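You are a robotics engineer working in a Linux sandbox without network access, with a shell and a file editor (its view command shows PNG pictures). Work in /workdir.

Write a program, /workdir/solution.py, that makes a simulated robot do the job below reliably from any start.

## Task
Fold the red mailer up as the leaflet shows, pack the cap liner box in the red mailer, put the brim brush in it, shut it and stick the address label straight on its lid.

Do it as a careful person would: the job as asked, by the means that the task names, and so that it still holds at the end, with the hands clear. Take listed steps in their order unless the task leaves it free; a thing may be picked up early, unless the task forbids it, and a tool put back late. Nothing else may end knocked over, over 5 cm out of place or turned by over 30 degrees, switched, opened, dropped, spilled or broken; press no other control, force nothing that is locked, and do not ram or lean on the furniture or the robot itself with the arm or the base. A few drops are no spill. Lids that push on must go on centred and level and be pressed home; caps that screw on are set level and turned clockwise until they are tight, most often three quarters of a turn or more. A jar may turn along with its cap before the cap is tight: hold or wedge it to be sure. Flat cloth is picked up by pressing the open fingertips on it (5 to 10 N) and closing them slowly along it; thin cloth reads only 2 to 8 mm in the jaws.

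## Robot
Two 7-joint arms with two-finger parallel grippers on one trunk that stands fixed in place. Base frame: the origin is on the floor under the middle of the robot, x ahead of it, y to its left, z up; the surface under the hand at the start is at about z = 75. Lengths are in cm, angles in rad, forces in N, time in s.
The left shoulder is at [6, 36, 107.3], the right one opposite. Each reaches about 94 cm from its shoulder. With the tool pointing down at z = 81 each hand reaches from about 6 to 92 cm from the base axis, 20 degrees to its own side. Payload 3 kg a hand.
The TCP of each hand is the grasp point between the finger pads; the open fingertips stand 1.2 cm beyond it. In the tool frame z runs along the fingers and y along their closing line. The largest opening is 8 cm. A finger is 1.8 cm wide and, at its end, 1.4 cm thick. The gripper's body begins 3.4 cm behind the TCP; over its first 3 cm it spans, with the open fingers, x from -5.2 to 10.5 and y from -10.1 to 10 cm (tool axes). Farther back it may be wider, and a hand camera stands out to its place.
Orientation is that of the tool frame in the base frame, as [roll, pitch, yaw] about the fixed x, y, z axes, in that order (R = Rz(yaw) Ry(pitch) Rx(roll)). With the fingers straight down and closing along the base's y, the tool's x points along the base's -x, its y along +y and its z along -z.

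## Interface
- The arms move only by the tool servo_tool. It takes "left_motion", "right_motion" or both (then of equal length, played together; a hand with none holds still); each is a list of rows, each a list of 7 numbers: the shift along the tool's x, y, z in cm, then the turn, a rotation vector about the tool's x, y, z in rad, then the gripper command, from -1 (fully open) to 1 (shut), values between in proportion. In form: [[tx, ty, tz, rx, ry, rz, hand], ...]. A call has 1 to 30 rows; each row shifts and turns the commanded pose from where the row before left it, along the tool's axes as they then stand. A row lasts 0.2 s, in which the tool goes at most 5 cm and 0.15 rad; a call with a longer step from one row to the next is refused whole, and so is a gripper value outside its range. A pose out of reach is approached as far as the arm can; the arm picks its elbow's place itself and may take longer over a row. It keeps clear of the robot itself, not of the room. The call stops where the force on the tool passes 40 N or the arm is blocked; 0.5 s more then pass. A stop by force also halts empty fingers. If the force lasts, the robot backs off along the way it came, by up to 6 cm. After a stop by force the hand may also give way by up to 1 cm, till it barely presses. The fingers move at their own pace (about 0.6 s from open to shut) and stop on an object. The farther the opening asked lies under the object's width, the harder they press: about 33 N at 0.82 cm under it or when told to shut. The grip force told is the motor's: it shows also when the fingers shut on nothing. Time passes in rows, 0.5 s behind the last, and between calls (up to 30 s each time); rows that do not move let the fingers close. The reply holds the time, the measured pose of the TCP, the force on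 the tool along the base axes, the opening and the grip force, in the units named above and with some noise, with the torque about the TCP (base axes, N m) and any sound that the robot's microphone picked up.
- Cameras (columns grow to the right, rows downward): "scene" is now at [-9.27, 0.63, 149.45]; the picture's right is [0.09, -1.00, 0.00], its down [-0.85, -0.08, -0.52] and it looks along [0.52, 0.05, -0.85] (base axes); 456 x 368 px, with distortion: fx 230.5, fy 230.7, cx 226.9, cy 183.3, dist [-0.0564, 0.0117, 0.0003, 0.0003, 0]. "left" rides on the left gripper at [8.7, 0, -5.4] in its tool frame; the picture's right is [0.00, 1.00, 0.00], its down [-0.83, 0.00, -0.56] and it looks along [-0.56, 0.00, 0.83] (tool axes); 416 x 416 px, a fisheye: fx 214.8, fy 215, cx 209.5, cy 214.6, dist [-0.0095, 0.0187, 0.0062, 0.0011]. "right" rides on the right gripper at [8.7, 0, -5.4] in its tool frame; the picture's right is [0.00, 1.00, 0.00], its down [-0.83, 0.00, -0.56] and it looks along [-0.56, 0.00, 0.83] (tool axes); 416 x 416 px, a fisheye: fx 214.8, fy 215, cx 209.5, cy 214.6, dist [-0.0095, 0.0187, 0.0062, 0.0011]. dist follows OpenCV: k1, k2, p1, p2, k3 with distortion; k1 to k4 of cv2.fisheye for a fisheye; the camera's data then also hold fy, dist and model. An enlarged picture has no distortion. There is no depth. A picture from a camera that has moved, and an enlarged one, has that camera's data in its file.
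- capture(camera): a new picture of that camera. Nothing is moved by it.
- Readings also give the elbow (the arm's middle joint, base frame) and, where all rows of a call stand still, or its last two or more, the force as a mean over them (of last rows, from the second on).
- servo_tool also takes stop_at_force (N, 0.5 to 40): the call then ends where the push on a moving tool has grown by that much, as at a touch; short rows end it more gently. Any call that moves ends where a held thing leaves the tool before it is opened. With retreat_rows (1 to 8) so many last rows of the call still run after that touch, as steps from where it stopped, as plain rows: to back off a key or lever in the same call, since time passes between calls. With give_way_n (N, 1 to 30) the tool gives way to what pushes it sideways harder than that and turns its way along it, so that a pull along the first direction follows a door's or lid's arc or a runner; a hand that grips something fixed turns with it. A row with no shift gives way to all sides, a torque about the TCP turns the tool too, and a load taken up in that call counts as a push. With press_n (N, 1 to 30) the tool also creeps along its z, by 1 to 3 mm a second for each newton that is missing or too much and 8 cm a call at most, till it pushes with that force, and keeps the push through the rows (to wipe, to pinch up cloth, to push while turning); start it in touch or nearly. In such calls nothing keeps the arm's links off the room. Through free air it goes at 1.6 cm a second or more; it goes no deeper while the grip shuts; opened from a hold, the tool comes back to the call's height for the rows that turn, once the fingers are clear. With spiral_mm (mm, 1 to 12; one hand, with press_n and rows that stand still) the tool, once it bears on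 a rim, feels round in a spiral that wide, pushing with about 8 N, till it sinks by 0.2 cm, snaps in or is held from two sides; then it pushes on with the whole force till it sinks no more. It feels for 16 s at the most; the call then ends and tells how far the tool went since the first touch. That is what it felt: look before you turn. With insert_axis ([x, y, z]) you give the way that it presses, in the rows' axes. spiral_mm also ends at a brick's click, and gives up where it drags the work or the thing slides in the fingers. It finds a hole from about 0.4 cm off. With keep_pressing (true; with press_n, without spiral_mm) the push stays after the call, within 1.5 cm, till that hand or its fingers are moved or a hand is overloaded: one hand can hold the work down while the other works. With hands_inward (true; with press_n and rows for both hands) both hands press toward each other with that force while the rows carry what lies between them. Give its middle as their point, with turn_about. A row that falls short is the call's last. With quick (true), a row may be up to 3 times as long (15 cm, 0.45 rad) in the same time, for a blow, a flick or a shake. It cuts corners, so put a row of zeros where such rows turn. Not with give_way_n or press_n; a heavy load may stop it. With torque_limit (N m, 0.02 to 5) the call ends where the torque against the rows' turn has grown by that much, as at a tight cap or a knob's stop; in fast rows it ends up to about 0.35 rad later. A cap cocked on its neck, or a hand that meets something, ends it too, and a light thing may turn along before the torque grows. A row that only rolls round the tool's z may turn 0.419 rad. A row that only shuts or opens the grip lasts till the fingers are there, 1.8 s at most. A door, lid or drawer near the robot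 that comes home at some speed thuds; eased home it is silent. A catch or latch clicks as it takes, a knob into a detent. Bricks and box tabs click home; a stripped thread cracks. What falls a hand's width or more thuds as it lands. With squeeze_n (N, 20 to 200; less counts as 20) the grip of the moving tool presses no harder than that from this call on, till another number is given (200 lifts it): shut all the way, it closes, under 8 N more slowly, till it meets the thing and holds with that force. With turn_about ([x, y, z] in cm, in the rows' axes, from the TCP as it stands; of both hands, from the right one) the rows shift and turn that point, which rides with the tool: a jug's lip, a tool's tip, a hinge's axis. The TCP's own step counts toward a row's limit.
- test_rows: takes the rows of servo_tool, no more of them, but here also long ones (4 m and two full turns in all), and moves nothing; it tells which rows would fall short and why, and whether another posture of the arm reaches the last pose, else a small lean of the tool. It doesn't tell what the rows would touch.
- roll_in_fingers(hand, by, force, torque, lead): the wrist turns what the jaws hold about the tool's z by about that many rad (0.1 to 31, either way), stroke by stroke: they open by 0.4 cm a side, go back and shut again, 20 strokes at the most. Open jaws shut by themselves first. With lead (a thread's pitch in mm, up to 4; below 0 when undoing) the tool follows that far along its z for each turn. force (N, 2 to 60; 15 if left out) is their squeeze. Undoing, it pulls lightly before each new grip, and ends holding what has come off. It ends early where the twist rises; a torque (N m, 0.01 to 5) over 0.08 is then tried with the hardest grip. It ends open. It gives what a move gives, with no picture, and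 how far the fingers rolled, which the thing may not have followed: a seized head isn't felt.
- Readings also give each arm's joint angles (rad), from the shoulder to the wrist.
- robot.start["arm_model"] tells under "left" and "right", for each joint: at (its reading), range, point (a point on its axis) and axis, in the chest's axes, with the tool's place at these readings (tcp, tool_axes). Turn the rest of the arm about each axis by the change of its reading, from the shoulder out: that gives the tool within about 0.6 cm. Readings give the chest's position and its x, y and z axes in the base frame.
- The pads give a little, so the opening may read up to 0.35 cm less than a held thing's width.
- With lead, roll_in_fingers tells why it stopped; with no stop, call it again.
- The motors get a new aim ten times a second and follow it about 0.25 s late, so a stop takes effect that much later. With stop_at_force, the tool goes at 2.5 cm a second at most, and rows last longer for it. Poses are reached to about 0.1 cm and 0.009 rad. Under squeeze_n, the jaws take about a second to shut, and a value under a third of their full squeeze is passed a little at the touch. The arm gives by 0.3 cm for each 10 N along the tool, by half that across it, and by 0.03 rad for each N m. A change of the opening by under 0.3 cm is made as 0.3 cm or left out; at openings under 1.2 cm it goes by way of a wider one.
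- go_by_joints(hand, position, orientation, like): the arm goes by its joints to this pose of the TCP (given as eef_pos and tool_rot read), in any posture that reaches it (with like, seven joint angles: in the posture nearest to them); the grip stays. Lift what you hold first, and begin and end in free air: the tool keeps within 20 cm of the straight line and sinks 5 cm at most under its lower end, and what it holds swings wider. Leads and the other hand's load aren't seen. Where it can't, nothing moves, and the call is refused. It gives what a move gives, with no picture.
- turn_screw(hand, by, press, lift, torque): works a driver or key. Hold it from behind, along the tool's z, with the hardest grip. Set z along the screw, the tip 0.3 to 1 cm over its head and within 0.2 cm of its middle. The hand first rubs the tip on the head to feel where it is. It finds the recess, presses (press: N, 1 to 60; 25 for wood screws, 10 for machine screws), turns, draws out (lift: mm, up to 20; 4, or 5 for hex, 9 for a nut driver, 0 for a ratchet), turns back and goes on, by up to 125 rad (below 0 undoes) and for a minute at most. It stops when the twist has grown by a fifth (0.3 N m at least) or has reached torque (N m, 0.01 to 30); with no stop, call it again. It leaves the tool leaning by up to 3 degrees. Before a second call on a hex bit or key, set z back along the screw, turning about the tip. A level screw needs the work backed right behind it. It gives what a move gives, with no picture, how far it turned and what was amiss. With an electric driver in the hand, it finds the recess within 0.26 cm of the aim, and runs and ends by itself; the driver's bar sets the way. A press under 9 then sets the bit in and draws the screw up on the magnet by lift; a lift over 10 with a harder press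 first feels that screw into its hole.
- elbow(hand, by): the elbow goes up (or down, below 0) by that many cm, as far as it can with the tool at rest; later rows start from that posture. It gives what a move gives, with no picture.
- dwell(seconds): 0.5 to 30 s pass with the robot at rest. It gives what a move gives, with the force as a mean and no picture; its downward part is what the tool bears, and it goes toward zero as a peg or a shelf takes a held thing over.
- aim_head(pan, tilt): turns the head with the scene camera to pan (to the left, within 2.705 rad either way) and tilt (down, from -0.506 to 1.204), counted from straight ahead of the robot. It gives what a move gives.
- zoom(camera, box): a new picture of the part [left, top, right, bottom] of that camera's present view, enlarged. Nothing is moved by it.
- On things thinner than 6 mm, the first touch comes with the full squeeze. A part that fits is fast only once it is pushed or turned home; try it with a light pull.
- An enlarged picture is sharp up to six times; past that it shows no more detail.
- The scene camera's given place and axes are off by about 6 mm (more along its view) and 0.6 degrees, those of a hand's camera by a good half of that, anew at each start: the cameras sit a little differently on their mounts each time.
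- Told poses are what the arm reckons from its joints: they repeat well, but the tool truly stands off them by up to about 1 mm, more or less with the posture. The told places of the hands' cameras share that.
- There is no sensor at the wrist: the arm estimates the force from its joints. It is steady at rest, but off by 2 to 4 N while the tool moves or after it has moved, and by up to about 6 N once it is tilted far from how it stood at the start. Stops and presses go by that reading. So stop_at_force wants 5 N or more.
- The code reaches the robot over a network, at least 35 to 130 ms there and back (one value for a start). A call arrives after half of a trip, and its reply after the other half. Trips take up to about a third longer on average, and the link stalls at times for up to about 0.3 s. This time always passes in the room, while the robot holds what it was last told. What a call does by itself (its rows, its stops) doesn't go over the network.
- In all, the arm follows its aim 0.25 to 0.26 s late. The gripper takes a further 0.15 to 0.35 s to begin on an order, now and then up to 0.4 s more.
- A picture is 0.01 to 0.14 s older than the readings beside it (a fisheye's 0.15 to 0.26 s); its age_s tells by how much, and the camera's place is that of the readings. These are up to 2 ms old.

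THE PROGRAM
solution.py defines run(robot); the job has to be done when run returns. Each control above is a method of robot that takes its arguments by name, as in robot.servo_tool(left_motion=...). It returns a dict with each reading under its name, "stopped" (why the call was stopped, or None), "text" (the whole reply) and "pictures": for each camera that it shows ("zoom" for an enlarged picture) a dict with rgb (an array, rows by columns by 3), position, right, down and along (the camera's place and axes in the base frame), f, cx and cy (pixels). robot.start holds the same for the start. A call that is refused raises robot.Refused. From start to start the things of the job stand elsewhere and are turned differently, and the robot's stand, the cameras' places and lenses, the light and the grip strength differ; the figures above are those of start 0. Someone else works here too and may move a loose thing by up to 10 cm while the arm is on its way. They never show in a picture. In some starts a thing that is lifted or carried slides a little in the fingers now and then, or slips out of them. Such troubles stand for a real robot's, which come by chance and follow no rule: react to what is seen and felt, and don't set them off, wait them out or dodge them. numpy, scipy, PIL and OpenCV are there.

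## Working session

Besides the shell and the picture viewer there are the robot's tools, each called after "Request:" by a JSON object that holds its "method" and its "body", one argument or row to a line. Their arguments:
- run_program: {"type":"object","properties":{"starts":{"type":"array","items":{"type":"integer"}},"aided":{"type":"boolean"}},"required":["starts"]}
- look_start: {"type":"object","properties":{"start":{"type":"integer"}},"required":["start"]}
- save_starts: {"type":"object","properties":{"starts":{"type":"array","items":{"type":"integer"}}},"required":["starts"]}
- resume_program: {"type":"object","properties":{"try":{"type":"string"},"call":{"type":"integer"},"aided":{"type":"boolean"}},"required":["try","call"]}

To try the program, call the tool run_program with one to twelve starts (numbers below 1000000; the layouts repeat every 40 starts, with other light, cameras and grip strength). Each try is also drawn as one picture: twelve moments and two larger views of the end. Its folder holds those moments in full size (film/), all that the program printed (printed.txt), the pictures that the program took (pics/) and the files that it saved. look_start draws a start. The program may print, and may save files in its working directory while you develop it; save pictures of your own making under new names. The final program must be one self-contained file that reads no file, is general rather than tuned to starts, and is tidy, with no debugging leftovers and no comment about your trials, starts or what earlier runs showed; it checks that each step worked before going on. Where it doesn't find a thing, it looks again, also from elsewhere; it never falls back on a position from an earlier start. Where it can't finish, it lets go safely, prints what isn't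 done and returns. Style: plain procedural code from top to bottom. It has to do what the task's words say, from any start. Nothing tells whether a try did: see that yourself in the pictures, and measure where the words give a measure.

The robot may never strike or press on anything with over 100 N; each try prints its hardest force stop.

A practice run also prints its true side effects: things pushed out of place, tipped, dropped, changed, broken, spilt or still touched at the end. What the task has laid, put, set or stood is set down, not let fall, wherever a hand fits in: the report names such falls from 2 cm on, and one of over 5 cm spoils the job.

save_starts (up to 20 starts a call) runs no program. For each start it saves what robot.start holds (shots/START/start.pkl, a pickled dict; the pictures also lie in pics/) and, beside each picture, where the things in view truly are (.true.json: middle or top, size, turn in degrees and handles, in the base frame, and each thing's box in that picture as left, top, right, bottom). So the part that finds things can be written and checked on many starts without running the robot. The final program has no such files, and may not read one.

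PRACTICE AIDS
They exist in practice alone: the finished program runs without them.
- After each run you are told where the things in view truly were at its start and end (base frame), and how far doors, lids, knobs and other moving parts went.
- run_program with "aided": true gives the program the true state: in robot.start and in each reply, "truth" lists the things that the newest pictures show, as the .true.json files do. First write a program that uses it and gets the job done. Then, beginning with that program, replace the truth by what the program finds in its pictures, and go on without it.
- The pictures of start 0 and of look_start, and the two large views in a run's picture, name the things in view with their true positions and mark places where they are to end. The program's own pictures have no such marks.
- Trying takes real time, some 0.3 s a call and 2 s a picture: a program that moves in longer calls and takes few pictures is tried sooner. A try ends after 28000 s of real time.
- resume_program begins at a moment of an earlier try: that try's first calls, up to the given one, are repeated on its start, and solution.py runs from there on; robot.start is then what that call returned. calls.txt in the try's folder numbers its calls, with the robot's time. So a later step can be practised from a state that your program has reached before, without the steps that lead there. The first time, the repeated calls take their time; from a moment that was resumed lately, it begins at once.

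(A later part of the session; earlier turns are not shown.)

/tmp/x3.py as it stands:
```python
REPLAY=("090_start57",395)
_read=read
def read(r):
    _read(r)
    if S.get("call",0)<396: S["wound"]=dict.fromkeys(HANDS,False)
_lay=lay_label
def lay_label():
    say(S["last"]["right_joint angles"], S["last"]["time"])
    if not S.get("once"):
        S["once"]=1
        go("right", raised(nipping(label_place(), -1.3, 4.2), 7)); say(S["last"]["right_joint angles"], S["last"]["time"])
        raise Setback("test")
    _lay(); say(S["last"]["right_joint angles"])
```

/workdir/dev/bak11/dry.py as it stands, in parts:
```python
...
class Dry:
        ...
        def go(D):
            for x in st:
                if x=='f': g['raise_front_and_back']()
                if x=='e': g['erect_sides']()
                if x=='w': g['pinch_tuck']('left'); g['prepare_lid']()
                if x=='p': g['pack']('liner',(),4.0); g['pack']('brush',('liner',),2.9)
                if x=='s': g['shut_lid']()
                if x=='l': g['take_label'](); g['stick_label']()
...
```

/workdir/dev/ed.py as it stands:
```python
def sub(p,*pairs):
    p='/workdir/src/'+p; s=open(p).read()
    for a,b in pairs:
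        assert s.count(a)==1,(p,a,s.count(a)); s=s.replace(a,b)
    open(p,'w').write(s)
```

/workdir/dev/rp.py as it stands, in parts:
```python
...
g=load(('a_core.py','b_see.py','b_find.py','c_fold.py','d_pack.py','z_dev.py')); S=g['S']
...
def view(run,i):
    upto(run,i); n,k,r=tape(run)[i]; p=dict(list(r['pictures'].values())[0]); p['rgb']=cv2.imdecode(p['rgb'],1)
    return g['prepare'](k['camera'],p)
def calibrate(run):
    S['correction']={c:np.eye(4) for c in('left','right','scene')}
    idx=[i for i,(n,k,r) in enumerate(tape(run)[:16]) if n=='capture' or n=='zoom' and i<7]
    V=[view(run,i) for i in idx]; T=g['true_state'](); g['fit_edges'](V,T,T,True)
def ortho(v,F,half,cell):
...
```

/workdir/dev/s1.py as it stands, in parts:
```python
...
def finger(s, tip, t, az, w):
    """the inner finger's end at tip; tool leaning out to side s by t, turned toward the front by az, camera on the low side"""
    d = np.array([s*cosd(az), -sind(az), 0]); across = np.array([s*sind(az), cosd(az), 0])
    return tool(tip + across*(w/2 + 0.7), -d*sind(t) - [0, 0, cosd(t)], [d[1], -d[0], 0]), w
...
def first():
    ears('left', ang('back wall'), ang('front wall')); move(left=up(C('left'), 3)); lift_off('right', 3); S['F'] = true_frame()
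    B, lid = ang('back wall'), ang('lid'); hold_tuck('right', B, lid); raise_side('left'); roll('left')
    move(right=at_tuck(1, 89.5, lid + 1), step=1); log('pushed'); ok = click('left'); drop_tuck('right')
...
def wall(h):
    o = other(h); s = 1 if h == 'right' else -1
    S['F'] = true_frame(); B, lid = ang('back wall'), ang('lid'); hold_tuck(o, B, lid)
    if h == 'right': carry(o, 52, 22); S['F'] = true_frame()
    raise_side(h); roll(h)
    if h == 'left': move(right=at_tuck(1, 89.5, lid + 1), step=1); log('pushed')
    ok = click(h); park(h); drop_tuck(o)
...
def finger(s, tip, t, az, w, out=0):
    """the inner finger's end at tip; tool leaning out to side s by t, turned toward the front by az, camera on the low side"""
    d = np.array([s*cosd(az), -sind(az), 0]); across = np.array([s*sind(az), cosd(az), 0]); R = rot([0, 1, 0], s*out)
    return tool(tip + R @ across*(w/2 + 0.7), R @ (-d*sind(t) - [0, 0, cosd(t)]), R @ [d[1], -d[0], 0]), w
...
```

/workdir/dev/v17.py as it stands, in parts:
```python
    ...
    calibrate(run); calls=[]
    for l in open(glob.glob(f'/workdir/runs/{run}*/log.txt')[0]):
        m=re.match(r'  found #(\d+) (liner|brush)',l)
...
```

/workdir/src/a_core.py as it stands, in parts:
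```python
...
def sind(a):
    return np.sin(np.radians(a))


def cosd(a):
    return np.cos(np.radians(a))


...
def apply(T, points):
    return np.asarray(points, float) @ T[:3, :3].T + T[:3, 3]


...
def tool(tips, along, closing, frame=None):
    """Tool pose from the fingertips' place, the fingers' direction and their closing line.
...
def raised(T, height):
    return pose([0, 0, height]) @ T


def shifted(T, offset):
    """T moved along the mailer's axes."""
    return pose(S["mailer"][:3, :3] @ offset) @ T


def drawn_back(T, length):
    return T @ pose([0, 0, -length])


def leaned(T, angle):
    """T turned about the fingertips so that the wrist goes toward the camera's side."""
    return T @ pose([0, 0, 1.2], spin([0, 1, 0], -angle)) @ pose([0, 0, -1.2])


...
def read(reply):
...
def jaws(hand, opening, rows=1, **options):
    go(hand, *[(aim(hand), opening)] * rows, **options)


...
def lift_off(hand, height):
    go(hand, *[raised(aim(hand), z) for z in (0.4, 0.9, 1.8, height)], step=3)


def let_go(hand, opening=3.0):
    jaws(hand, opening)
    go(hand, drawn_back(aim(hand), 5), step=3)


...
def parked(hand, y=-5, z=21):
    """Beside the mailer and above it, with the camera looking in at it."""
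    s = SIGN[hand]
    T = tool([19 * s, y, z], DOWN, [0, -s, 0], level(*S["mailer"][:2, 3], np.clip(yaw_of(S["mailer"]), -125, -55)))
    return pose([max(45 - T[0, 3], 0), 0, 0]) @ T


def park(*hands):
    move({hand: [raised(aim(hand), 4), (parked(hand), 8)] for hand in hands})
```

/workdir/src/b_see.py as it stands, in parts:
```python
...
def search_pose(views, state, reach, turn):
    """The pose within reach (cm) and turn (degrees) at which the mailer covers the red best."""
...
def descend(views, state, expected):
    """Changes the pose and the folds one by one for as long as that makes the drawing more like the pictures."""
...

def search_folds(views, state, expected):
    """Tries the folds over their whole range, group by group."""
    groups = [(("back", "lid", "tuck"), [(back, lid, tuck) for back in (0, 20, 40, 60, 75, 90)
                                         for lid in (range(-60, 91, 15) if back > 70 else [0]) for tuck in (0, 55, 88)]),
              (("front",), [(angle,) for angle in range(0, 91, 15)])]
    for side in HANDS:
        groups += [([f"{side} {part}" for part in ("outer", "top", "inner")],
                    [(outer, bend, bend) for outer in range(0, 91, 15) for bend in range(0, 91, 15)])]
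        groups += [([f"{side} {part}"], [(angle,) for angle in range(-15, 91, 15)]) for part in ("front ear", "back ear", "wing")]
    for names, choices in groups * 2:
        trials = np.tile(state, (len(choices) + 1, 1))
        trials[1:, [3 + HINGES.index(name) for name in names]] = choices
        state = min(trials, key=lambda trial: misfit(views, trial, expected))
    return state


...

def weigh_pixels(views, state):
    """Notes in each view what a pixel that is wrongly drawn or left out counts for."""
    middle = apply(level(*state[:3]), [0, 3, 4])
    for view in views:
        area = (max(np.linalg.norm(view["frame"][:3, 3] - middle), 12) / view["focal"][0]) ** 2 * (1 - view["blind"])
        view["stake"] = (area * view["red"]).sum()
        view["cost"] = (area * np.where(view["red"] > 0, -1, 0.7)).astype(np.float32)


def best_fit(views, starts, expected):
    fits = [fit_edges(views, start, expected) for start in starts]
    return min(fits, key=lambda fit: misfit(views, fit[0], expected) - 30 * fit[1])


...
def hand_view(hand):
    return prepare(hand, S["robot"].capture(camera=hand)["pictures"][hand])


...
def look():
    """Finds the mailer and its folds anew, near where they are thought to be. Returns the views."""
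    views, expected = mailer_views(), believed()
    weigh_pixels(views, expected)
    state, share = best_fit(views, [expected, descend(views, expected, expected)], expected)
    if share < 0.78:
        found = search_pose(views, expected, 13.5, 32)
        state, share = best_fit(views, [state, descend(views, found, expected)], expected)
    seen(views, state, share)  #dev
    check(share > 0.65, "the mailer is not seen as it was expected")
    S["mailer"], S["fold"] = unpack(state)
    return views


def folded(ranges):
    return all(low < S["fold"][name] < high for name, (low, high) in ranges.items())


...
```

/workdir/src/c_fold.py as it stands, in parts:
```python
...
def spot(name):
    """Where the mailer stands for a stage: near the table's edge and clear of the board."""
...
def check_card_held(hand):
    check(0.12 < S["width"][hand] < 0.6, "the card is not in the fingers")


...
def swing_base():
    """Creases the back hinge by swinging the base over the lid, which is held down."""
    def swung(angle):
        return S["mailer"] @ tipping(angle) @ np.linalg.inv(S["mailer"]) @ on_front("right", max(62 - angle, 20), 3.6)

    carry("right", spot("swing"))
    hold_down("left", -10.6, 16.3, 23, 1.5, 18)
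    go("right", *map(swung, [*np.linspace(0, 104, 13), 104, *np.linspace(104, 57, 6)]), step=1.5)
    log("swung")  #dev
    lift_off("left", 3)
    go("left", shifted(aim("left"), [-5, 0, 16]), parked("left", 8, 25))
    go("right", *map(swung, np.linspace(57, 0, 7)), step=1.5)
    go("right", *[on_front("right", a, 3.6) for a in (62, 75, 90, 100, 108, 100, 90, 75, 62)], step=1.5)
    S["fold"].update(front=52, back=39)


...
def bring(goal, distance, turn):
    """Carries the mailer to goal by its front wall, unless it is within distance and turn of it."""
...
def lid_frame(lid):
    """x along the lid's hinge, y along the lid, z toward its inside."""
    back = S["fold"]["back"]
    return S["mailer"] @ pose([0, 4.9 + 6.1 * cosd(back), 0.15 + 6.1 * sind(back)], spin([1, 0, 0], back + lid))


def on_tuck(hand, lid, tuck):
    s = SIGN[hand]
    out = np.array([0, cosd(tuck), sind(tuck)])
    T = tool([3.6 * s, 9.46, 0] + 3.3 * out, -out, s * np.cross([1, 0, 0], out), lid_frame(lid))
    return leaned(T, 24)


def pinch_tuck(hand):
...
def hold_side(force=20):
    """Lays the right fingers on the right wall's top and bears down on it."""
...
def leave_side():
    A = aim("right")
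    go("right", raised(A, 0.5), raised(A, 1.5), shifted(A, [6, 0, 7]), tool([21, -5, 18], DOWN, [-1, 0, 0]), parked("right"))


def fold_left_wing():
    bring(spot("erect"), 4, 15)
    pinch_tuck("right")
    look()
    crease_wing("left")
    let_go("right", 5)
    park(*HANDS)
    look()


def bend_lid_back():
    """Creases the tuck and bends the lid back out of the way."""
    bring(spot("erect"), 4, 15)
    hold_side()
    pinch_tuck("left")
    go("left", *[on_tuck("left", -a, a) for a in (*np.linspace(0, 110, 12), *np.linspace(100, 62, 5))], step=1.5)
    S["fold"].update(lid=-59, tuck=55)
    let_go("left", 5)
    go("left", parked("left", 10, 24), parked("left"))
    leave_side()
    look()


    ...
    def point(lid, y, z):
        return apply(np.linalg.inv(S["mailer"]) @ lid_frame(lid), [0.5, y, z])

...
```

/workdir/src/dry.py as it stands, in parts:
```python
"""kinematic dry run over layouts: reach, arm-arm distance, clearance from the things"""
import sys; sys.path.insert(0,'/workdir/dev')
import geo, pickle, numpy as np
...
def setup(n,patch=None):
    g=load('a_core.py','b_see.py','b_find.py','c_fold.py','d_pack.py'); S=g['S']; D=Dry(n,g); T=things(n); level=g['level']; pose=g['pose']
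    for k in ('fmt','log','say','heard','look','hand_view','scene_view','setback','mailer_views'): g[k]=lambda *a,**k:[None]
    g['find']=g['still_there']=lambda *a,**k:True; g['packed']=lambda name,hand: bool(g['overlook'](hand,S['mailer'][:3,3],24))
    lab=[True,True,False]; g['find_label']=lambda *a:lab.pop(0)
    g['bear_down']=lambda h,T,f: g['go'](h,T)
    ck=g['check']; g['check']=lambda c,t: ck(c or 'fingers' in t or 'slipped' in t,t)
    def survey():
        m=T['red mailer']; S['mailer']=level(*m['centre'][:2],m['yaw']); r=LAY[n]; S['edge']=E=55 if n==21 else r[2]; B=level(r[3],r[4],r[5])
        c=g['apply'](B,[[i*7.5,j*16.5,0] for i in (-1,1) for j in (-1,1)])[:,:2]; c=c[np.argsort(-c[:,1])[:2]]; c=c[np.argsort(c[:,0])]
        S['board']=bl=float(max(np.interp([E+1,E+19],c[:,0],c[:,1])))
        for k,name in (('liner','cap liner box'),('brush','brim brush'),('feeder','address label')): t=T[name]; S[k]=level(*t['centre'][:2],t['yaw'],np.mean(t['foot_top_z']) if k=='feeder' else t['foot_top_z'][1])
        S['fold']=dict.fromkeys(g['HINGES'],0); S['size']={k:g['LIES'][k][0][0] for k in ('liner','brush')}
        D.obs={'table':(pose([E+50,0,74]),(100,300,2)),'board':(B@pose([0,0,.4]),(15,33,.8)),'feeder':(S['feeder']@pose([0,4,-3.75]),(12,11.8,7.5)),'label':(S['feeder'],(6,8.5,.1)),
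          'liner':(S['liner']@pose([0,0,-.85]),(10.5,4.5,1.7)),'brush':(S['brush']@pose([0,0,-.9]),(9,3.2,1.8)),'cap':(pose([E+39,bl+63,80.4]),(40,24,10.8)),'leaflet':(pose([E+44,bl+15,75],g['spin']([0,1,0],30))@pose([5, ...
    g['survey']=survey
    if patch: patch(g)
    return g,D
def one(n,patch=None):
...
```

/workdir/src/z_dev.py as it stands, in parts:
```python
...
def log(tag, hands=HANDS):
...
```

```bash
cd /workdir/dev; cat > /tmp/b.py <<'E'
import sys; sys.path.insert(0,'/workdir/dev')
from rp import *
import re,time
H=g['HINGES']
def at(run,i):
    calibrate(run); V=[view(run,k) for k in (i-2,i-1,i)]; T=g['true_state']()
    E=T.copy(); E[3+H.index('lid')]=91; E[3+H.index('tuck')]=89
    g['weigh_pixels'](V,E); out=f"{run} {i} true {T[3+H.index('lid')]:.0f}: "
    A=E.copy(); A[3+H.index('lid')]=42; A[3+H.index('tuck')]=53
    t=time.process_time(); F=g['search_folds'](V,E,E); t=time.process_time()-t
    for st,ex in((E,E),(g['descend'](V,E,E),E),(A,E),(A,A),(F,E),(F,F)):
        s,q=g['fit_edges'](V,st,ex); out+=f" | {s[3+H.index('lid')]:.0f},{s[3+H.index('tuck')]:.0f} q{q:.2f} m{g['misfit'](V,s,E):.0f}"
    print(out,round(t,1))
for i in (455,496,536,540): at('094_start63',i)
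for d in sorted(glob.glob('/workdir/runs/094_*'))[:9]:
    L=open(d+'/log.txt').read()
    m=re.search(r'look #(\d+)[^\n]*\n== stick the label on 0',L)
    if m and '63' not in d: at(d.split('/')[-1],int(m.group(1)))
E
python /tmp/b.py
```

```text
094_start63 455 true 35:  | 88,88 q0.61 m70 | 95,89 q0.62 m69 | 36,58 q0.85 m40 | 35,57 q0.85 m40 | 36,57 q0.85 m39 | 35,57 q0.85 m40 0.8
094_start63 496 true 42:  | 82,92 q0.70 m60 | 89,87 q0.73 m61 | 42,53 q0.92 m36 | 42,53 q0.93 m36 | 42,53 q0.93 m36 | 42,53 q0.93 m36 1.1
094_start63 536 true 49:  | 84,90 q0.71 m60 | 84,90 q0.72 m60 | 44,52 q0.95 m35 | 44,52 q0.94 m35 | 44,52 q0.95 m35 | 44,52 q0.94 m35 0.9
094_start63 540 true 49:  | 86,89 q0.73 m60 | 83,91 q0.70 m60 | 44,52 q0.96 m35 | 44,52 q0.96 m35 | 44,52 q0.96 m35 | 44,52 q0.95 m35 1.0
094_start43 410 true 92:  | 95,89 q0.97 m36 | 84,93 q0.97 m36 | 42,101 q0.84 m51 | 42,54 q0.74 m65 | 96,89 q0.97 m36 | 96,89 q0.97 m36 1.1
094_start52 483 true 92:  | 90,87 q0.99 m16 | 96,89 q0.99 m16 | 46,104 q0.86 m29 | 45,57 q0.74 m44 | 84,93 q0.99 m16 | 84,93 q0.99 m16 0.9
094_start61 378 true 92:  | 97,89 q0.99 m22 | 84,93 q0.98 m23 | 47,89 q0.76 m39 | 46,53 q0.76 m49 | 97,89 q0.99 m22 | 97,89 q0.99 m22 1.2
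094_start64 421 true 92:  | 96,89 q0.98 m39 | 84,92 q0.98 m39 | 43,102 q0.83 m53 | 41,54 q0.74 m67 | 96,89 q0.98 m39 | 96,89 q0.98 m39 1.2
094_start65 421 true 92:  | 96,89 q0.97 m44 | 84,93 q0.97 m44 | 55,89 q0.75 m59 | 45,58 q0.74 m71 | 95,89 q0.97 m43 | 95,89 q0.98 m43 1.1
094_start66 380 true 92:  | 84,92 q0.97 m22 | 84,92 q0.97 m22 | 43,101 q0.85 m37 | 42,53 q0.73 m51 | 84,92 q0.97 m22 | 84,92 q0.97 m22 1.0
094_start71 395 true 92:  | 95,89 q0.99 m37 | 84,93 q0.98 m38 | 45,105 q0.83 m51 | 42,53 q0.72 m67 | 95,89 q0.99 m38 | 95,89 q0.99 m38 1.0
```

```bash
cd /workdir/dev; cat > /tmp/b.py <<'E'
import sys; sys.path.insert(0,'/workdir/dev')
from rp import *
import re,time
H=g['HINGES']; n=0
for d in sorted(glob.glob('/workdir/runs/09[04]_*'))[int(sys.argv[1])::2]:
    run=d.split('/')[-1]; L=open(d+'/log.txt').read(); calibrate(run)
    for i,q in re.findall(r'look #(\d+) q(0\.\d+)',L):
        i=int(i)
        if float(q)>=0.86 or i<20: continue
        try: V=[view(run,k) for k in (i-2,i-1,i)]
        except Exception: continue
        E=g['true_state'](); g['weigh_pixels'](V,E); n+=1
        a,qa=g['best_fit'](V,[E,g['descend'](V,E,E)],E)
        b,qb=g['best_fit'](V,[a,g['search_folds'](V,a,E)],E)
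        dd=np.abs(b-a)
        if dd[:2].max()>0.2 or dd[2:].max()>10: print(run,i,q,round(qa,2),round(qb,2),(a-E)[:3].round(1),(b-E)[:3].round(1),{H[k]:(round(E[3+k]),round(a[3+k]),round(b[3+k])) for k in range(len(H)) if dd[3+k]>10})
print(n)
E
python /tmp/b.py 0 > /tmp/o0 & python /tmp/b.py 1 > /tmp/o1; wait; cat /tmp/o0 /tmp/o1
```

```text
24
17
```

```bash
cd /workdir/dev; python - <<'E'
from ed import sub
sub('b_see.py',
('''    if share < 0.78:
        found = search_pose(views, expected, 13.5, 32)
        state, share = best_fit(views, [state, descend(views, found, expected)], expected)
''','''    if share < 0.85:
        state, share = best_fit(views, [state, search_folds(views, state, expected)], expected)
    if share < 0.78:
        found = search_pose(views, expected, 13.5, 32)
        state, share = best_fit(views, [state, descend(views, found, expected)], expected)
'''))
sub('c_fold.py',
('''    go("right", *map(swung, np.linspace(57, 0, 7)), step=1.5)''','''    go("right", *map(swung, [*np.linspace(57, 8, 6), 4, 2, 0.5]), step=1.5)'''),
('''    go("left", *[on_tuck("left", -a, a) for a in (*np.linspace(0, 110, 12), *np.linspace(100, 62, 5))], step=1.5)
''','''    start = S["fold"]["lid"], S["fold"]["tuck"]
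    folds = (*np.linspace(start, (-110, 110), 12), *np.linspace((-100, 100), (-62, 62), 5))
    go("left", *[on_tuck("left", lid, tuck) for lid, tuck in folds], step=1.5)
'''),
('''    bring(spot("erect"), 4, 15)
    hold_side()
    lid, tuck = S["fold"]["lid"], S["fold"]["tuck"]
''','''    if S["fold"]["lid"] > -35:
        bend_lid_back()
    bring(spot("erect"), 4, 15)
    hold_side()
    S["fold"]["back"] = 90.5  # the latched side walls hold it square
    lid, tuck = S["fold"]["lid"], S["fold"]["tuck"]
'''))
E
cat > /tmp/b.py <<'E'
import sys,os; sys.path.insert(0,'/workdir/src'); sys.path.insert(0,'/workdir/dev')
import dry,collections
os.environ['ONLY']='s'
lean=float(sys.argv[1])
def patch(g):
    S=g['S']; sl=g['shut_lid']; ot=g['on_tuck']
    def f():
        S['fold'].update(lid=42,tuck=53); g['bend_lid_back']()
    g['shut_lid']=f
    g['on_tuck']=lambda h,l,t: g['leaned'](ot(h,l,t),lean-24)
d=collections.defaultdict(list)
for n in range(0,40,2):
    l=dry.one(n,patch)
    for it in l.split(': ',1)[1].strip().split(' | '):
        p=it.split(' ',3)
        if len(p)>=3: d[p[0].split('.')[0],p[1]].append((float(p[2]),n,p[3] if len(p)>3 else ''))
for k,v in d.items():
    v.sort(); print(lean,*k,len(v),' '.join(f"{n}:{x}{w if i==0 else ''}" for i,(x,n,w) in enumerate(v[:7])))
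E
python /tmp/b.py 24 > /tmp/o0 & python /tmp/b.py 50 > /tmp/o1; wait; cat /tmp/o0 /tmp/o1
```

```text
Traceback (most recent call last):
  File "/tmp/b.py", line 13, in <module>
    l=dry.one(n,patch)
      ^^^^^^^
AttributeError: module 'dry' has no attribute 'one'
Traceback (most recent call last):
  File "/tmp/b.py", line 13, in <module>
    l=dry.one(n,patch)
      ^^^^^^^
AttributeError: module 'dry' has no attribute 'one'
```

```bash
cd /workdir/dev; mv dry.py dry_old.py; python /tmp/b.py 24 > /tmp/o0 & python /tmp/b.py 50 > /tmp/o1; wait; cat /tmp/o0 /tmp/o1
```

```text
24.0 pinch_tuck tightL 25 0:-30.4 14:-30.4 22:-30.4 32:-30.4 36:-30.4 10:-30.3 20:-30.3
24.0 pinch_tuck MISSL 23 30:-38.0q1346 20:-37.6 24:-32.2 22:-24.8 14:-17.5 34:-17.5 34:-17.5
24.0 bend_lid_back tightL 5 4:-30.0 0:-29.9 22:-29.7 24:-29.7 26:-29.6
24.0 bend_lid_back MISSL 20 34:-17.5q2 14:-15.9 4:-14.2 26:-14.2 24:-13.4 22:-13.3 12:-13.1
50.0 pinch_tuck tightL 17 4:-30.4 10:-30.4 26:-30.4 32:-30.4 28:-30.3 30:-30.3 0:-30.2
50.0 pinch_tuck MISSL 19 4:-29.0q137 28:-17.5 28:-17.4 8:-15.1 8:-15.1 32:-7.7 24:-7.4
50.0 bend_lid_back MISSL 6 28:-17.4q 8:-15.1 30:-1.7 34:-1.2 32:-1.1 18:-0.7
50.0 bend_lid_back L:cap 2 8:-0.15 18:0.3
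50.0 pinch_tuck L:table 2 18:0.35 18:0.6
```

```bash
cd /workdir/dev; python - <<'E'
from ed import sub
s=open('/workdir/src/c_fold.py').read()
i=s.index('def bend_lid_back():')
s=s[:i]+'''def lid_point(lid, x, y, z):
    """A point of the lid's frame in the mailer's."""
    return apply(np.linalg.inv(S["mailer"]) @ lid_frame(lid), [x, y, z])


def scoop_tuck():
    """Gets a tuck that points forward into the left jaws, by pushing its edge up and back till it stands upright."""
    def at(lid, tuck, opening, off=0.0):
        tilt = np.interp(lid, [-45, 10], [0, 25])
        across, along = np.array([0, cosd(tilt), sind(tilt)]), np.array([0, sind(tilt), -cosd(tilt)])
        edge = lid_point(lid, -3.6, 9.46 + 5.64 * cosd(tuck), 5.64 * sind(tuck))
        return leaned(tool(edge + 2.3 * along + (opening / 2 - off) * across, along, across), 24), opening

    start = S["fold"]["lid"], S["fold"]["tuck"]
    before, opening = at(*start, 8, 1.2)
    go("left", (raised(before, 9), opening), before, step=3)
    go("left", *[at(lid, tuck, 8) for lid, tuck in np.linspace(start, (-45, 45), 9)], step=1.5)
    go("left", at(-45, 45, 0), step=0.6)
    jaws("left", 0, 2)
    log("scooped", ["left"])  #dev
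    check_card_held("left")
    S["fold"].update(lid=-45, tuck=45)


def bend_lid_back():
    """Creases the tuck and bends the lid back out of the way."""
    bring(spot("erect"), 4, 15)
    hold_side()
    if S["fold"]["lid"] + S["fold"]["tuck"] > 25:
        scoop_tuck()
    else:
        pinch_tuck("left")
    start = S["fold"]["lid"], S["fold"]["tuck"]
    folds = (*np.linspace(start, (-110, 110), 12), *np.linspace((-100, 100), (-62, 62), 5))
    go("left", *[on_tuck("left", lid, tuck) for lid, tuck in folds], step=1.5)
    S["fold"].update(lid=-59, tuck=55)
    let_go("left", 5)
    go("left", parked("left", 10, 24), parked("left"))
    leave_side()
    look()


def straddle(front_pad, tilt, opening, off=0.0):
    """Jaws that close from the front to the back, with the front pad's end at a point."""
    across = np.array([0, cosd(tilt), sind(tilt)])
    return tool(front_pad + (off + opening / 2) * across, [0, sind(tilt), -cosd(tilt)], across), opening


def tuck_in():
    """Brings the lid over, with the tuck bent in between the open jaws till it is behind the front wall."""
    def tuck_face(lid, tuck, radius):
        return lid_point(lid, 0.5, 9.46 + radius * cosd(tuck) + 0.15 * sind(tuck), radius * sind(tuck) - 0.15 * cosd(tuck))

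    def pushing(lid, tuck, radius=4.6, opening=3.0):
        return straddle(tuck_face(lid, tuck, radius), -15, opening, 1.35 if lid + tuck < 75 else 0)

    def squeezing(lid, tuck, on_lid):
        pad = tuck_face(lid, tuck, 3.25)
        span = lid_point(lid, 0.5, on_lid, -0.15) - pad
        return straddle(pad, np.degrees(np.arctan2(span[2], span[1])), np.linalg.norm(span))

    start = S["fold"]["lid"], S["fold"]["tuck"]
    behind, opening = pushing(start[0], start[1] - 25)
    go("left", (shifted(behind, [-13, -2, 3]), opening), behind)
    go("left", pushing(*start), pushing(-48, 72), pushing(-35, 82), pushing(-20, 86, 4.6, 3.5),
       pushing(-8, 86, 3.3, 5), pushing(8, 90, 3.3, 5), step=1.2)
    go("left", squeezing(22, 98, 7), squeezing(34, 108, 5.2), squeezing(45, 119, 4.4), step=0.7)
    go("left", squeezing(52, 122, 4), squeezing(58, 120, 3.8), squeezing(66, 112, 3.8), step=0.4)
    log("l65")  #dev


def shut_lid():
    """Tucks the lid in and presses it home with the rear finger. A lid that has sprung out is bent back first."""
    def pressing(lid, on_lid=4.7, tilt=0, opening=7.5):
        return straddle(lid_point(lid, 0.5, on_lid, -0.15), tilt, opening, -opening)

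    tucked = folded({"lid": (55, 105), "tuck": (80, 130)})
    if not tucked and S["fold"]["lid"] > -35:
        bend_lid_back()
    bring(spot("erect"), 4, 15)
    hold_side()
    S["fold"]["back"] = 90.5  # the latched side walls hold it square
    if tucked:
        go("left", (raised(pressing(67)[0], 10), 7))
    else:
        tuck_in()
    go("left", pressing(70, 4, 8, 7), pressing(75, 4.7, 3), step=0.5)
    log("l75")  #dev
    go("left", pressing(80), pressing(85), pressing(90), raised(pressing(92)[0], -0.3), step=0.25)
    log("press")  #dev
    S["fold"].update(lid=91, tuck=89)
    lift_off("left", 6)
    park("left")
    leave_side()
    look()
'''
open('/workdir/src/c_fold.py','w').write(s)
E
cat > /tmp/b.py <<'E'
import sys,os; sys.path.insert(0,'/workdir/src'); sys.path.insert(0,'/workdir/dev')
import dry,collections
os.environ['ONLY']='s'
def patch(g):
    S=g['S']; sl=g['shut_lid']
    def f():
        S['fold'].update(lid=42,tuck=53); sl()
    g['shut_lid']=f
d=collections.defaultdict(list)
for n in range(int(sys.argv[1]),40,2):
    l=dry.one(n,patch)
    for it in l.split(': ',1)[1].strip().split(' | '):
        p=it.split(' ',3)
        if len(p)>=3: d[p[0].split('.')[0],p[1]].append((float(p[2]),n,p[3] if len(p)>3 else ''))
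for k,v in d.items():
    v.sort(); print(*k,len(v),' '.join(f"{n}:{x}{w if i==0 else ''}" for i,(x,n,w) in enumerate(v[:7])))
E
python /tmp/b.py 0 > /tmp/o0 & python /tmp/b.py 1 > /tmp/o1; wait; cat /tmp/o0 /tmp/o1
echo 'REPLAY=("094_start63", 455)' > /tmp/x3.py; cd ../src; ./mk /tmp/x3.py; sed -n 445,458p ../runs/094_start63/calls.txt | cut -c1-80
```

```text
445 679.0 s servo_tool
446 681.8 s servo_tool
447 683.1 s servo_tool
448 685.3 s servo_tool
449 686.8 s servo_tool
450 688.9 s servo_tool
451 695.5 s servo_tool
452 696.5 s dwell
453 696.5 s capture
454 696.6 s capture
455 696.7 s zoom
456 698.8 s servo_tool
457 700.3 s servo_tool
458 701.7 s servo_tool
```

Request:
{"method": "resume_program", "body": {
  "try": "094_start63",
  "call": 455,
  "aided": true
}}

```text
start 63: the program ran to its end; ended at 994 s after 172 calls; force stops 0; side effects: none; picture: runs/095_start63/film.png
truly, at the start (base frame, cm): red mailer middle [53.1, 20.2, 75.1], turned -91.0 degrees; cap liner box middle [53.6, -14.7, 76.6], turned -93.0 degrees; red mailer inside top [53.5, 20.2, 75.3], turned -91.0 degrees; brim brush middle [46.1, -14.3, 76.7], turned -93.0 degrees; address label middle [64.6, -15.2, 83.3], turned -93.0 degrees; red mailer left back ear middle [61.1, 30.1, 75.1], turned to 0.0 degrees (shut 90.0, open 0.0); red mailer left outer wall middle [53.4, 31.6, 75.1], turned to -0.0 degrees (shut 90.0, open 0.0); red mailer left wall top middle [53.4, 34.9, 75.1], turned to -0.0 degrees (shut 90.0, open 0.0); red mailer left inner wall middle [53.5, 38.2, 75.1], turned to -0.0 degrees (shut 90.0, open 0.0); red mailer left lid wing middle [69.0, 29.2, 75.1], turned to 0.0 degrees (shut 90.0, open 0.0); red mailer back wall middle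 [61.1, 20.0, 75.1], turned to -0.0 degrees (shut 90.0, open 0.0); red mailer left front ear middle [45.5, 30.5, 75.1], turned to -0.0 degrees (shut 90.0, open 0.0); label feeder middle [68.7, -15.4, 79.5], turned -93.0 degrees; red mailer lid middle [68.9, 19.8, 75.1], turned to -0.0 degrees (shut 90.0, open 0.0); red mailer front wall middle [45.2, 20.3, 75.1], turned to 0.0 degrees (shut 90.0, open 0.0); cap brush middle [70.9, -37.8, 76.6], turned -62.0 degrees
truly, at the end (base frame, cm): address label middle [51.0, 17.0, 81.2], turned -86.0 degrees; red mailer left wall top middle [50.2, 27.6, 81.3], turned to 88.2 degrees (shut 90.0, open 0.0); red mailer right wall top middle [51.2, 11.6, 81.2], turned to 94.3 degrees (shut 90.0, open 0.0); red mailer left outer wall middle [50.1, 28.0, 78.2], turned to 89.5 degrees (shut 90.0, open 0.0); red mailer left lid wing middle [50.4, 26.8, 78.8], turned to 91.4 degrees (shut 90.0, open 0.0); red mailer right front ear middle [48.4, 11.4, 78.1], turned to 89.4 degrees (shut 90.0, open 0.0); red mailer left inner wall middle [50.2, 27.2, 78.3], turned to 91.2 degrees (shut 90.0, open 0.0); red mailer right outer wall middle [51.2, 11.3, 78.2], turned to 89.6 degrees (shut 90.0, open 0.0); red mailer right lid wing middle [51.3, 12.5, 78.8], turned to 91.6 degrees (shut 90.0, open 0.0); red mailer right inner wall middle [51.2, 12.0, 78.2], turned to 85.0 degrees (shut 90.0, open 0.0); red mailer lid middle [50.7, 19.6, 81.0], turned to 91.5 degrees (shut 90.0, open 0.0); red mailer front wall middle [45.8, 19.3, 78.2], turned to 89.2 degrees (shut 90.0, open 0.0); red mailer tuck flap middle [46.1, 19.3, 78.1], turned to 88.1 degrees (shut 90.0, open 0.0); red mailer back wall middle [55.5, 19.9, 78.2], turned to 91.2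 degrees (shut 90.0, open 0.0); parcel board middle [59.1, -15.0, 75.4], turned -93.0 degrees; label feeder middle [68.7, -15.4, 79.5], turned -93.0 degrees
truly, parts that move: red mailer left back ear turns from 90 (shut) to 0 (open) degrees: 0 at the start, -48.1 to 147.4 on the way, 89.4 at the end; red mailer left outer wall turns from 90 (shut) to 0 (open) degrees: -0 at the start, -0 to 90.4 on the way, 89.5 at the end; red mailer left wall top turns from 90 (shut) to 0 (open) degrees: -0 at the start, -0 to 97.5 on the way, 88.2 at the end; red mailer left inner wall turns from 90 (shut) to 0 (open) degrees: -0 at the start, -0 to 109.3 on the way, 91.2 at the end; red mailer left lid wing turns from 90 (shut) to 0 (open) degrees: 0 at the start, 0 to 158.5 on the way, 91.4 at the end; red mailer back wall turns from 90 (shut) to 0 (open) degrees: -0 at the start, -0 to 154.4 on the way, 91.2 at the end; red mailer left front ear turns from 90 (shut) to 0 (open) degrees: -0 at the start, -23 to 152.8 on the way, 89.4 at the end; red mailer lid turns from 90 (shut) to 0 (open) degrees: -0 at the start, -76.6 to 91.5 on the way, 91.5 at the end
Setback in trying to put the brim brush in: the brush has slipped out.
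Setback in trying to shut the mailer: the card has not stayed as it was folded.
Setback in trying to shut the mailer: the card is not in the fingers.
Setback in trying to shut the mailer: the card is not in the fingers.
The mailer is folded, packed, shut and labelled.
```

```bash
cd /workdir; sed -n '/--- resumed/,$p' runs/095_start63/log.txt | cut -c1-220
```

```text
--- resumed
  look #455 q0.85 e[0.1,-0.0]0 lid=35 tuck=58 Lf=89(-9) Rb=89(-9) 
SETBACK #455 the card has not stayed as it was folded carry_out:1813
[state] #455 L[-18.8,-4.9,21.0] f[1,-2,1] w7.75 R[19.1,-4.9,20.8] f[1,-0,-0] w7.0 d[-0.03,-0.05]-0.2 
  look #468 q0.98 e[0.1,-0.0]0 Lf=89(-8) Rb=89(-8) 
  look #473 q0.85 e[0.1,-0.0]0 Lf=89(-9) Rb=89(-9) 
== shut the mailer 1 750.7
  look #478 q0.90 e[0.2,-0.1]0 Lf=89(-10) Lb=89(-9) Rb=89(-8) 
[hold] #482 R[7.7,-0.0,7.2] f[2,-2,20] w7.0 d[-0.11,-0.17]-0.3 
[scooped] #486 L[-3.6,11.3,16.4] f[-0,-2,-1] w0.0 d[-0.11,-0.17]-0.3 B=89 lid=20 tuck=65 
SETBACK #486 the card is not in the fingers check_card_held:999 < scoop_tuck:1436 < bend_lid_back:1445 < shut_lid:1494
[state] #486 L[-3.6,11.3,16.4] f[-0,-2,-1] w0.0 R[7.7,-0.0,7.2] f[2,-2,22] w7.0 d[-0.11,-0.17]-0.3 
  look #499 q0.98 e[0.1,-0.1]0 Lf=89(-9) Rb=89(-9) 
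  look #504 q0.89 e[0.1,-0.1]-0 Lf=89(-8) Lb=89(-10) Rb=89(-10) 
== shut the mailer 2 801.5
  look #509 q0.89 e[0.2,-0.2]0 Lf=89(-9) Lb=89(-9) Rb=89(-10) 
[hold] #513 R[7.7,0.1,7.2] f[-1,-1,21] w7.0 d[-0.18,-0.17]-0.2 
[scooped] #517 L[-3.6,12.0,16.2] f[-0,0,3] w0.0 d[-0.18,-0.07]-0.2 lid=-59 tuck=88 
SETBACK #517 the card is not in the fingers check_card_held:999 < scoop_tuck:1436 < bend_lid_back:1445 < shut_lid:1494
[state] #517 L[-3.6,12.0,16.2] f[-0,0,3] w0.0 R[7.7,0.1,7.2] f[-1,0,22] w7.0 d[-0.18,-0.07]-0.2 
  look #530 q0.97 e[-0.0,0.0]1 lid=-6 tuck=65 Rb=89(-11) 
  look #535 q0.96 e[0.0,0.0]1 Lf=89(-9) Lb=89(-9) Rb=89(-10) 
== shut the mailer 3 850.0
  look #540 q0.97 e[0.1,-0.1]1 Lf=89(-10) Lb=89(-10) Rb=89(-9) 
[hold] #544 R[7.7,0.2,7.2] f[-1,0,22] w7.0 d[-0.08,-0.14]-0.8 
[scooped] #548 L[-3.6,12.3,16.1] f[3,-1,3] w0.29 d[-0.17,-0.03]-0.8 lid=-50 tuck=51 
  look #557 q0.96 e[0.0,0.0]0 lid=-58 tuck=65 Lf=89(-9) Rb=89(-9) 
  look #562 q0.96 e[0.1,-0.1]1 Lf=89(-10) Lb=89(-9) Rb=89(-8) 
[hold] #566 R[7.7,0.1,7.3] f[1,-3,20] w7.0 d[-0.12,-0.11]-0.8 
[l65] #570 L[0.5,-1.4,7.4] f[-1,-3,6] w5.71 R[7.7,0.1,7.3] f[-0,0,21] w6.99 d[-0.12,-0.11]-0.8 lid=66 tuck=110 
[l75] #571 L[0.5,-3.5,7.3] f[1,-3,2] w7.5 R[7.8,0.1,7.3] f[-0,0,22] w6.97 d[-0.13,-0.21]0.2 lid=75 tuck=102 
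[press] #572 L[0.5,-3.6,6.2] f[-2,-6,11] w7.46 R[7.8,0.1,7.3] f[-1,1,21] w6.97 d[-0.12,-0.11]0.2 B=91 lid=92 tuck=88 
  look #579 q0.97 e[0.1,0.0]-0 Lf=89(-9) Lb=89(-8) Rb=90(-11) 
== stick the label on 0 926.4
  look #583 q0.97 e[0.1,0.1]-0 lid=92(+6) Lf=89(-8) Rb=90(-11) 
  found #583 label q-0.00 [-36.22,-11.67,-1.70]12.7
  found #588 label q0.88 [0.23,0.12,0.18]0.5
  found #593 label q0.82 [0.19,0.00,0.18]0.0
[nipped] #596 R[35.6,9.6,9.3] f[2,7,6] w0.04 d[0.05,-0.06]0.3 
[peeled] #598 R[35.4,7.9,22.3] f[1,-0,0] w0.04 d[0.05,-0.06]0.3 
  found #601 label q0.23 [0.24,4.38,-11.62]-5.5
  look #606 q0.96 e[0.1,-0.1]-0 lid=92(+4) Lf=89(-10) Lb=89(-8) 
[pin] #611 L[2.2,3.0,6.8] f[-0,-6,12] w0.0 R[2.7,-2.2,7.8] f[-0,2,-2] w0.04 d[-0.13,-0.04]0.2 
  look #627 q0.92 e[0.0,-0.0]0 lid=92(-8) Lf=89(-10) 
  found #627 label q0.51 [0.07,-0.04,0.40]0.1
END liner [-0.86,2.06,2.00] 2.0
END brush [-0.30,2.93,3.80] -0.0
END label [2.61,0.12,6.20] -0.0
END F=89 B=91 lid=92 tuck=88 Lw=91 Lf=89 Lb=89 Lo=90 Lt=88 Li=91 Rw=92 Rf=89 Rb=89 Ro=90 Rt=94 Ri=85
```

```bash
cd /workdir; cat > /tmp/x3.py <<'E'
REPLAY=("095_start63", 482)
def scoop_tuck():
    def at(lid, tuck, opening, off=0.0):
        tilt = np.interp(lid, [-45, 10], [0, 25])
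        across, along = np.array([0, cosd(tilt), sind(tilt)]), np.array([0, sind(tilt), -cosd(tilt)])
        edge = lid_point(lid, -3.6, 9.46 + 5.64 * cosd(tuck), 5.64 * sind(tuck))
        return leaned(tool(edge + 2.3 * along + (opening / 2 - off) * across, along, across), 24), opening
    start = S["fold"]["lid"], S["fold"]["tuck"]
    before, opening = at(*start, 8, 1.2)
    go("left", (raised(before, 9), opening), before, step=3)
    log("before",["left"])
    for lid, tuck in np.linspace(start, (-45, 45), 9):
        go("left", at(lid, tuck, 8), step=1.5); log(f"{lid:.0f} {tuck:.0f}",["left"])
        if lid>-10: hand_view("right")
    raise SystemExit
E
cd src; ./mk /tmp/x3.py; cd ..; sed -n 25,32p runs/095_start63/calls.txt; head -3 runs/095_start63/calls.txt;  sed -n 480,484p runs/095_start63/calls.txt
```

```text
25 24.4 s zoom
26 27.4 s servo_tool
27 30.1 s servo_tool
28 31.7 s servo_tool
29 32.7 s dwell
30 32.8 s capture
31 32.8 s capture
32 32.9 s zoom
1 4.9 s servo_tool
2 5.9 s dwell
3 6.0 s capture
480 762.7 s servo_tool
481 763.7 s servo_tool
482 764.4 s servo_tool
483 766.8 s servo_tool
484 770.8 s servo_tool
```

Request:
{"method": "resume_program", "body": {
  "try": "095_start63",
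  "call": 482,
  "aided": true
}}

```text
start 63: the program ran to its end; ended at 806 s after 15 calls; force stops 0; side effects: parcel right roll is still touched; picture: runs/096_start63/film.png
truly, at the start (base frame, cm): red mailer middle [53.1, 20.2, 75.1], turned -91.0 degrees; cap liner box middle [53.6, -14.7, 76.6], turned -93.0 degrees; red mailer inside top [53.5, 20.2, 75.3], turned -91.0 degrees; brim brush middle [46.1, -14.3, 76.7], turned -93.0 degrees; address label middle [64.6, -15.2, 83.3], turned -93.0 degrees; red mailer left back ear middle [61.1, 30.1, 75.1], turned to 0.0 degrees (shut 90.0, open 0.0); red mailer left outer wall middle [53.4, 31.6, 75.1], turned to -0.0 degrees (shut 90.0, open 0.0); red mailer left wall top middle [53.4, 34.9, 75.1], turned to -0.0 degrees (shut 90.0, open 0.0); red mailer left inner wall middle [53.5, 38.2, 75.1], turned to -0.0 degrees (shut 90.0, open 0.0); red mailer left lid wing middle [69.0, 29.2, 75.1], turned to 0.0 degrees (shut 90.0, open 0.0); red mailer back wall middle [61.1, 20.0, 75.1], turned to -0.0 degrees (shut 90.0, open 0.0); red mailer left front ear middle [45.5, 30.5, 75.1], turned to -0.0 degrees (shut 90.0, open 0.0); label feeder middle [68.7, -15.4, 79.5], turned -93.0 degrees; red mailer lid middle [68.9, 19.8, 75.1], turned to -0.0 degrees (shut 90.0, open 0.0); red mailer front wall middle [45.2, 20.3, 75.1], turned to 0.0 degrees (shut 90.0, open 0.0); cap brush middle [70.9, -37.8, 76.6], turned -62.0 degrees
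truly, at the end (base frame, cm): red mailer middle [50.5, 19.6, 75.1], turned -89.0 degrees; cap liner box middle [51.0, 20.4, 76.1], turned -87.0 degrees; red mailer inside top [50.9, 19.6, 75.3], turned -89.0 degrees; brim brush middle [50.6, 19.8, 77.9], turned -89.0 degrees; address label middle [64.6, -15.2, 83.3], turned -93.0 degrees; red mailer right wall top middle [50.6, 11.7, 81.2], turned to 94.4 degrees (shut 90.0, open 0.0); red mailer right lid wing middle [51.8, 12.5, 84.9], turned to 91.6 degrees (shut 90.0, open 0.0); red mailer right outer wall middle [50.6, 11.3, 78.2], turned to 90.2 degrees (shut 90.0, open 0.0); red mailer right inner wall middle [50.6, 12.0, 78.2], turned to 84.9 degrees (shut 90.0, open 0.0); red mailer lid middle [53.7, 19.7, 85.7], turned to 21.4 degrees (shut 90.0, open 0.0); red mailer back wall middle [55.4, 19.7, 78.2], turned to 89.4 degrees (shut 90.0, open 0.0); red mailer front wall middle [45.6, 19.6, 78.2], turned to 90.5 degrees (shut 90.0, open 0.0); red mailer tuck flap middle [49.4, 19.6, 90.3], turned to 65.1 degrees (shut 90.0, open 0.0); red mailer left lid wing middle [51.6, 26.8, 84.9], turned to 91.5 degrees (shut 90.0, open 0.0); red mailer left wall top middle [50.3, 27.6, 81.3], turned to 88.2 degrees (shut 90.0, open 0.0); red mailer left inner wall middle [50.3, 27.3, 78.3], turned to 91.1 degrees (shut 90.0, open 0.0)
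truly, parts that move: red mailer left back ear turns from 90 (shut) to 0 (open) degrees: 0 at the start, 0 to 0 on the way, 0 at the end; red mailer left outer wall turns from 90 (shut) to 0 (open) degrees: -0 at the start, -0 to 89.5 on the way, 89.5 at the end; red mailer left wall top turns from 90 (shut) to 0 (open) degrees: -0 at the start, -0 to 88.2 on the way, 88.2 at the end; red mailer left inner wall turns from 90 (shut) to 0 (open) degrees: -0 at the start, -0 to 91.1 on the way, 91.1 at the end; red mailer left lid wing turns from 90 (shut) to 0 (open) degrees: 0 at the start, 0 to 91.5 on the way, 91.5 at the end; red mailer back wall turns from 90 (shut) to 0 (open) degrees: -0 at the start, -0 to 90.9 on the way, 89.4 at the end; red mailer left front ear turns from 90 (shut) to 0 (open) degrees: -0 at the start, -0 to -0 on the way, -0 at the end; red mailer lid turns from 90 (shut) to 0 (open) degrees: -0 at the start, -0 to 41.2 on the way, 21.4 at the end
Setback in trying to put the brim brush in: the brush has slipped out.
Setback in trying to shut the mailer: the card has not stayed as it was folded.
```

```bash
cd /workdir; sed -n '/--- resumed/,$p' runs/096_start63/log.txt | cut -c1-220; python - <<'E'
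import cv2,numpy as np,glob
fs=sorted(glob.glob('/workdir/runs/096_start63/pics/*_right.png'))[-5:]
cv2.imwrite('/tmp/v.png',np.hstack([(255*(cv2.imread(f)/255.)**.6).astype(np.uint8) for f in fs]))
E
```

```text
--- resumed
[hold] #482 R[7.7,-0.0,7.2] f[2,-2,20] w7.0 d[-0.11,-0.17]-0.3 
[before] #483 L[-3.6,-2.7,12.7] f[1,-2,1] w7.75 d[-0.11,-0.17]-0.3 lid=41 tuck=79 
[34 59] #484 L[-3.6,-1.7,13.2] f[1,-4,0] w7.77 d[-0.11,-0.17]-0.3 lid=37 tuck=86 
[25 57] #486 L[-3.5,-0.3,15.2] f[1,-4,1] w7.78 d[-0.11,-0.17]-0.3 lid=28 
[15 55] #488 L[-3.6,1.5,16.9] f[2,-2,-1] w7.77 d[-0.11,-0.07]-0.3 B=89 lid=20 tuck=83 
[5 54] #490 L[-3.6,3.6,18.0] f[2,-1,-1] w7.75 d[-0.11,-0.07]-0.3 lid=21 tuck=65 
[-5 52] #492 L[-3.5,5.9,18.6] f[-0,-2,-1] w7.75 d[-0.11,-0.07]-0.3 
[-15 50] #494 L[-3.6,8.3,18.7] f[1,-2,2] w7.75 d[-0.11,-0.07]-0.3 
[-25 48] #495 L[-3.6,10.7,18.4] f[1,-2,1] w7.75 d[-0.11,-0.07]-0.3 
[-35 47] #496 L[-3.6,13.1,17.6] f[1,-4,0] w7.75 d[-0.11,-0.07]-0.3 
[-45 45] #497 L[-3.6,15.3,16.4] f[1,-4,1] w7.75 d[-0.11,-0.07]-0.3 
```

```bash
cd /workdir/dev; python - <<'E'
from ed import sub
sub('c_fold.py',
('''    before, opening = at(*start, 8, 1.2)
    go("left", (raised(before, 9), opening), before, step=3)
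''','''    before, opening = at(*start, 8, 1.8)
    go("left", (raised(drawn_back(before, 5), 4), opening), drawn_back(before, 5), before, step=3)
'''))
E
echo 'REPLAY=("095_start63", 482)' > /tmp/x3.py; cd ../src; ./mk /tmp/x3.py
```

```text
(no output)
```

Request:
{"method": "resume_program", "body": {
  "try": "095_start63",
  "call": 482,
  "aided": true
}}

```text
start 63: the program ran to its end; ended at 952 s after 96 calls; force stops 0; side effects: none; picture: runs/097_start63/film.png
truly, at the start (base frame, cm): red mailer middle [53.1, 20.2, 75.1], turned -91.0 degrees; cap liner box middle [53.6, -14.7, 76.6], turned -93.0 degrees; red mailer inside top [53.5, 20.2, 75.3], turned -91.0 degrees; brim brush middle [46.1, -14.3, 76.7], turned -93.0 degrees; address label middle [64.6, -15.2, 83.3], turned -93.0 degrees; red mailer left back ear middle [61.1, 30.1, 75.1], turned to 0.0 degrees (shut 90.0, open 0.0); red mailer left outer wall middle [53.4, 31.6, 75.1], turned to -0.0 degrees (shut 90.0, open 0.0); red mailer left wall top middle [53.4, 34.9, 75.1], turned to -0.0 degrees (shut 90.0, open 0.0); red mailer left inner wall middle [53.5, 38.2, 75.1], turned to -0.0 degrees (shut 90.0, open 0.0); red mailer left lid wing middle [69.0, 29.2, 75.1], turned to 0.0 degrees (shut 90.0, open 0.0); red mailer back wall middle [61.1, 20.0, 75.1], turned to -0.0 degrees (shut 90.0, open 0.0); red mailer left front ear middle [45.5, 30.5, 75.1], turned to -0.0 degrees (shut 90.0, open 0.0); label feeder middle [68.7, -15.4, 79.5], turned -93.0 degrees; red mailer lid middle [68.9, 19.8, 75.1], turned to -0.0 degrees (shut 90.0, open 0.0); red mailer front wall middle [45.2, 20.3, 75.1], turned to 0.0 degrees (shut 90.0, open 0.0); cap brush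 middle [70.9, -37.8, 76.6], turned -62.0 degrees
truly, at the end (base frame, cm): address label middle [50.9, 17.1, 81.2], turned -87.0 degrees; red mailer left wall top middle [50.5, 27.6, 81.3], turned to 88.2 degrees (shut 90.0, open 0.0); red mailer right wall top middle [50.9, 11.6, 81.2], turned to 94.7 degrees (shut 90.0, open 0.0); red mailer left outer wall middle [50.5, 27.9, 78.2], turned to 89.5 degrees (shut 90.0, open 0.0); red mailer right front ear middle [48.0, 11.5, 78.1], turned to 89.4 degrees (shut 90.0, open 0.0); red mailer right outer wall middle [50.9, 11.2, 78.2], turned to 89.6 degrees (shut 90.0, open 0.0); red mailer left inner wall middle [50.5, 27.2, 78.3], turned to 91.2 degrees (shut 90.0, open 0.0); red mailer right lid wing middle [51.0, 12.5, 78.8], turned to 91.6 degrees (shut 90.0, open 0.0); red mailer right inner wall middle [50.8, 12.0, 78.2], turned to 84.6 degrees (shut 90.0, open 0.0); red mailer lid middle [50.7, 19.6, 81.0], turned to 91.5 degrees (shut 90.0, open 0.0); red mailer front wall middle [45.7, 19.5, 78.2], turned to 89.2 degrees (shut 90.0, open 0.0); red mailer tuck flap middle [46.0, 19.5, 78.1], turned to 88.1 degrees (shut 90.0, open 0.0); red mailer back wall middle [55.5, 19.7, 78.2], turned to 91.2 degrees (shut 90.0, open 0.0); parcel board middle [59.3, -14.9, 75.4], turned -93.0 degrees; label feeder middle [68.9, -15.4, 79.5], turned -93.0 degrees; box lid middle [76.3, 55.8, 85.0], turned -88.0 degrees
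truly, parts that move: red mailer left back ear turns from 90 (shut) to 0 (open) degrees: 0 at the start, 0 to 0 on the way, 0 at the end; red mailer left outer wall turns from 90 (shut) to 0 (open) degrees: -0 at the start, -0 to 89.5 on the way, 89.5 at the end; red mailer left wall top turns from 90 (shut) to 0 (open) degrees: -0 at the start, -0 to 88.2 on the way, 88.2 at the end; red mailer left inner wall turns from 90 (shut) to 0 (open) degrees: -0 at the start, -0 to 91.2 on the way, 91.2 at the end; red mailer left lid wing turns from 90 (shut) to 0 (open) degrees: 0 at the start, 0 to 91.5 on the way, 91.5 at the end; red mailer back wall turns from 90 (shut) to 0 (open) degrees: -0 at the start, -0 to 91.3 on the way, 91.2 at the end; red mailer left front ear turns from 90 (shut) to 0 (open) degrees: -0 at the start, -0 to 89.4 on the way, 89.4 at the end; red mailer lid turns from 90 (shut) to 0 (open) degrees: -0 at the start, -62.6 to 91.5 on the way, 91.5 at the end
Setback in trying to put the brim brush in: the brush has slipped out.
Setback in trying to shut the mailer: the card has not stayed as it was folded.
The mailer is folded, packed, shut and labelled.
```

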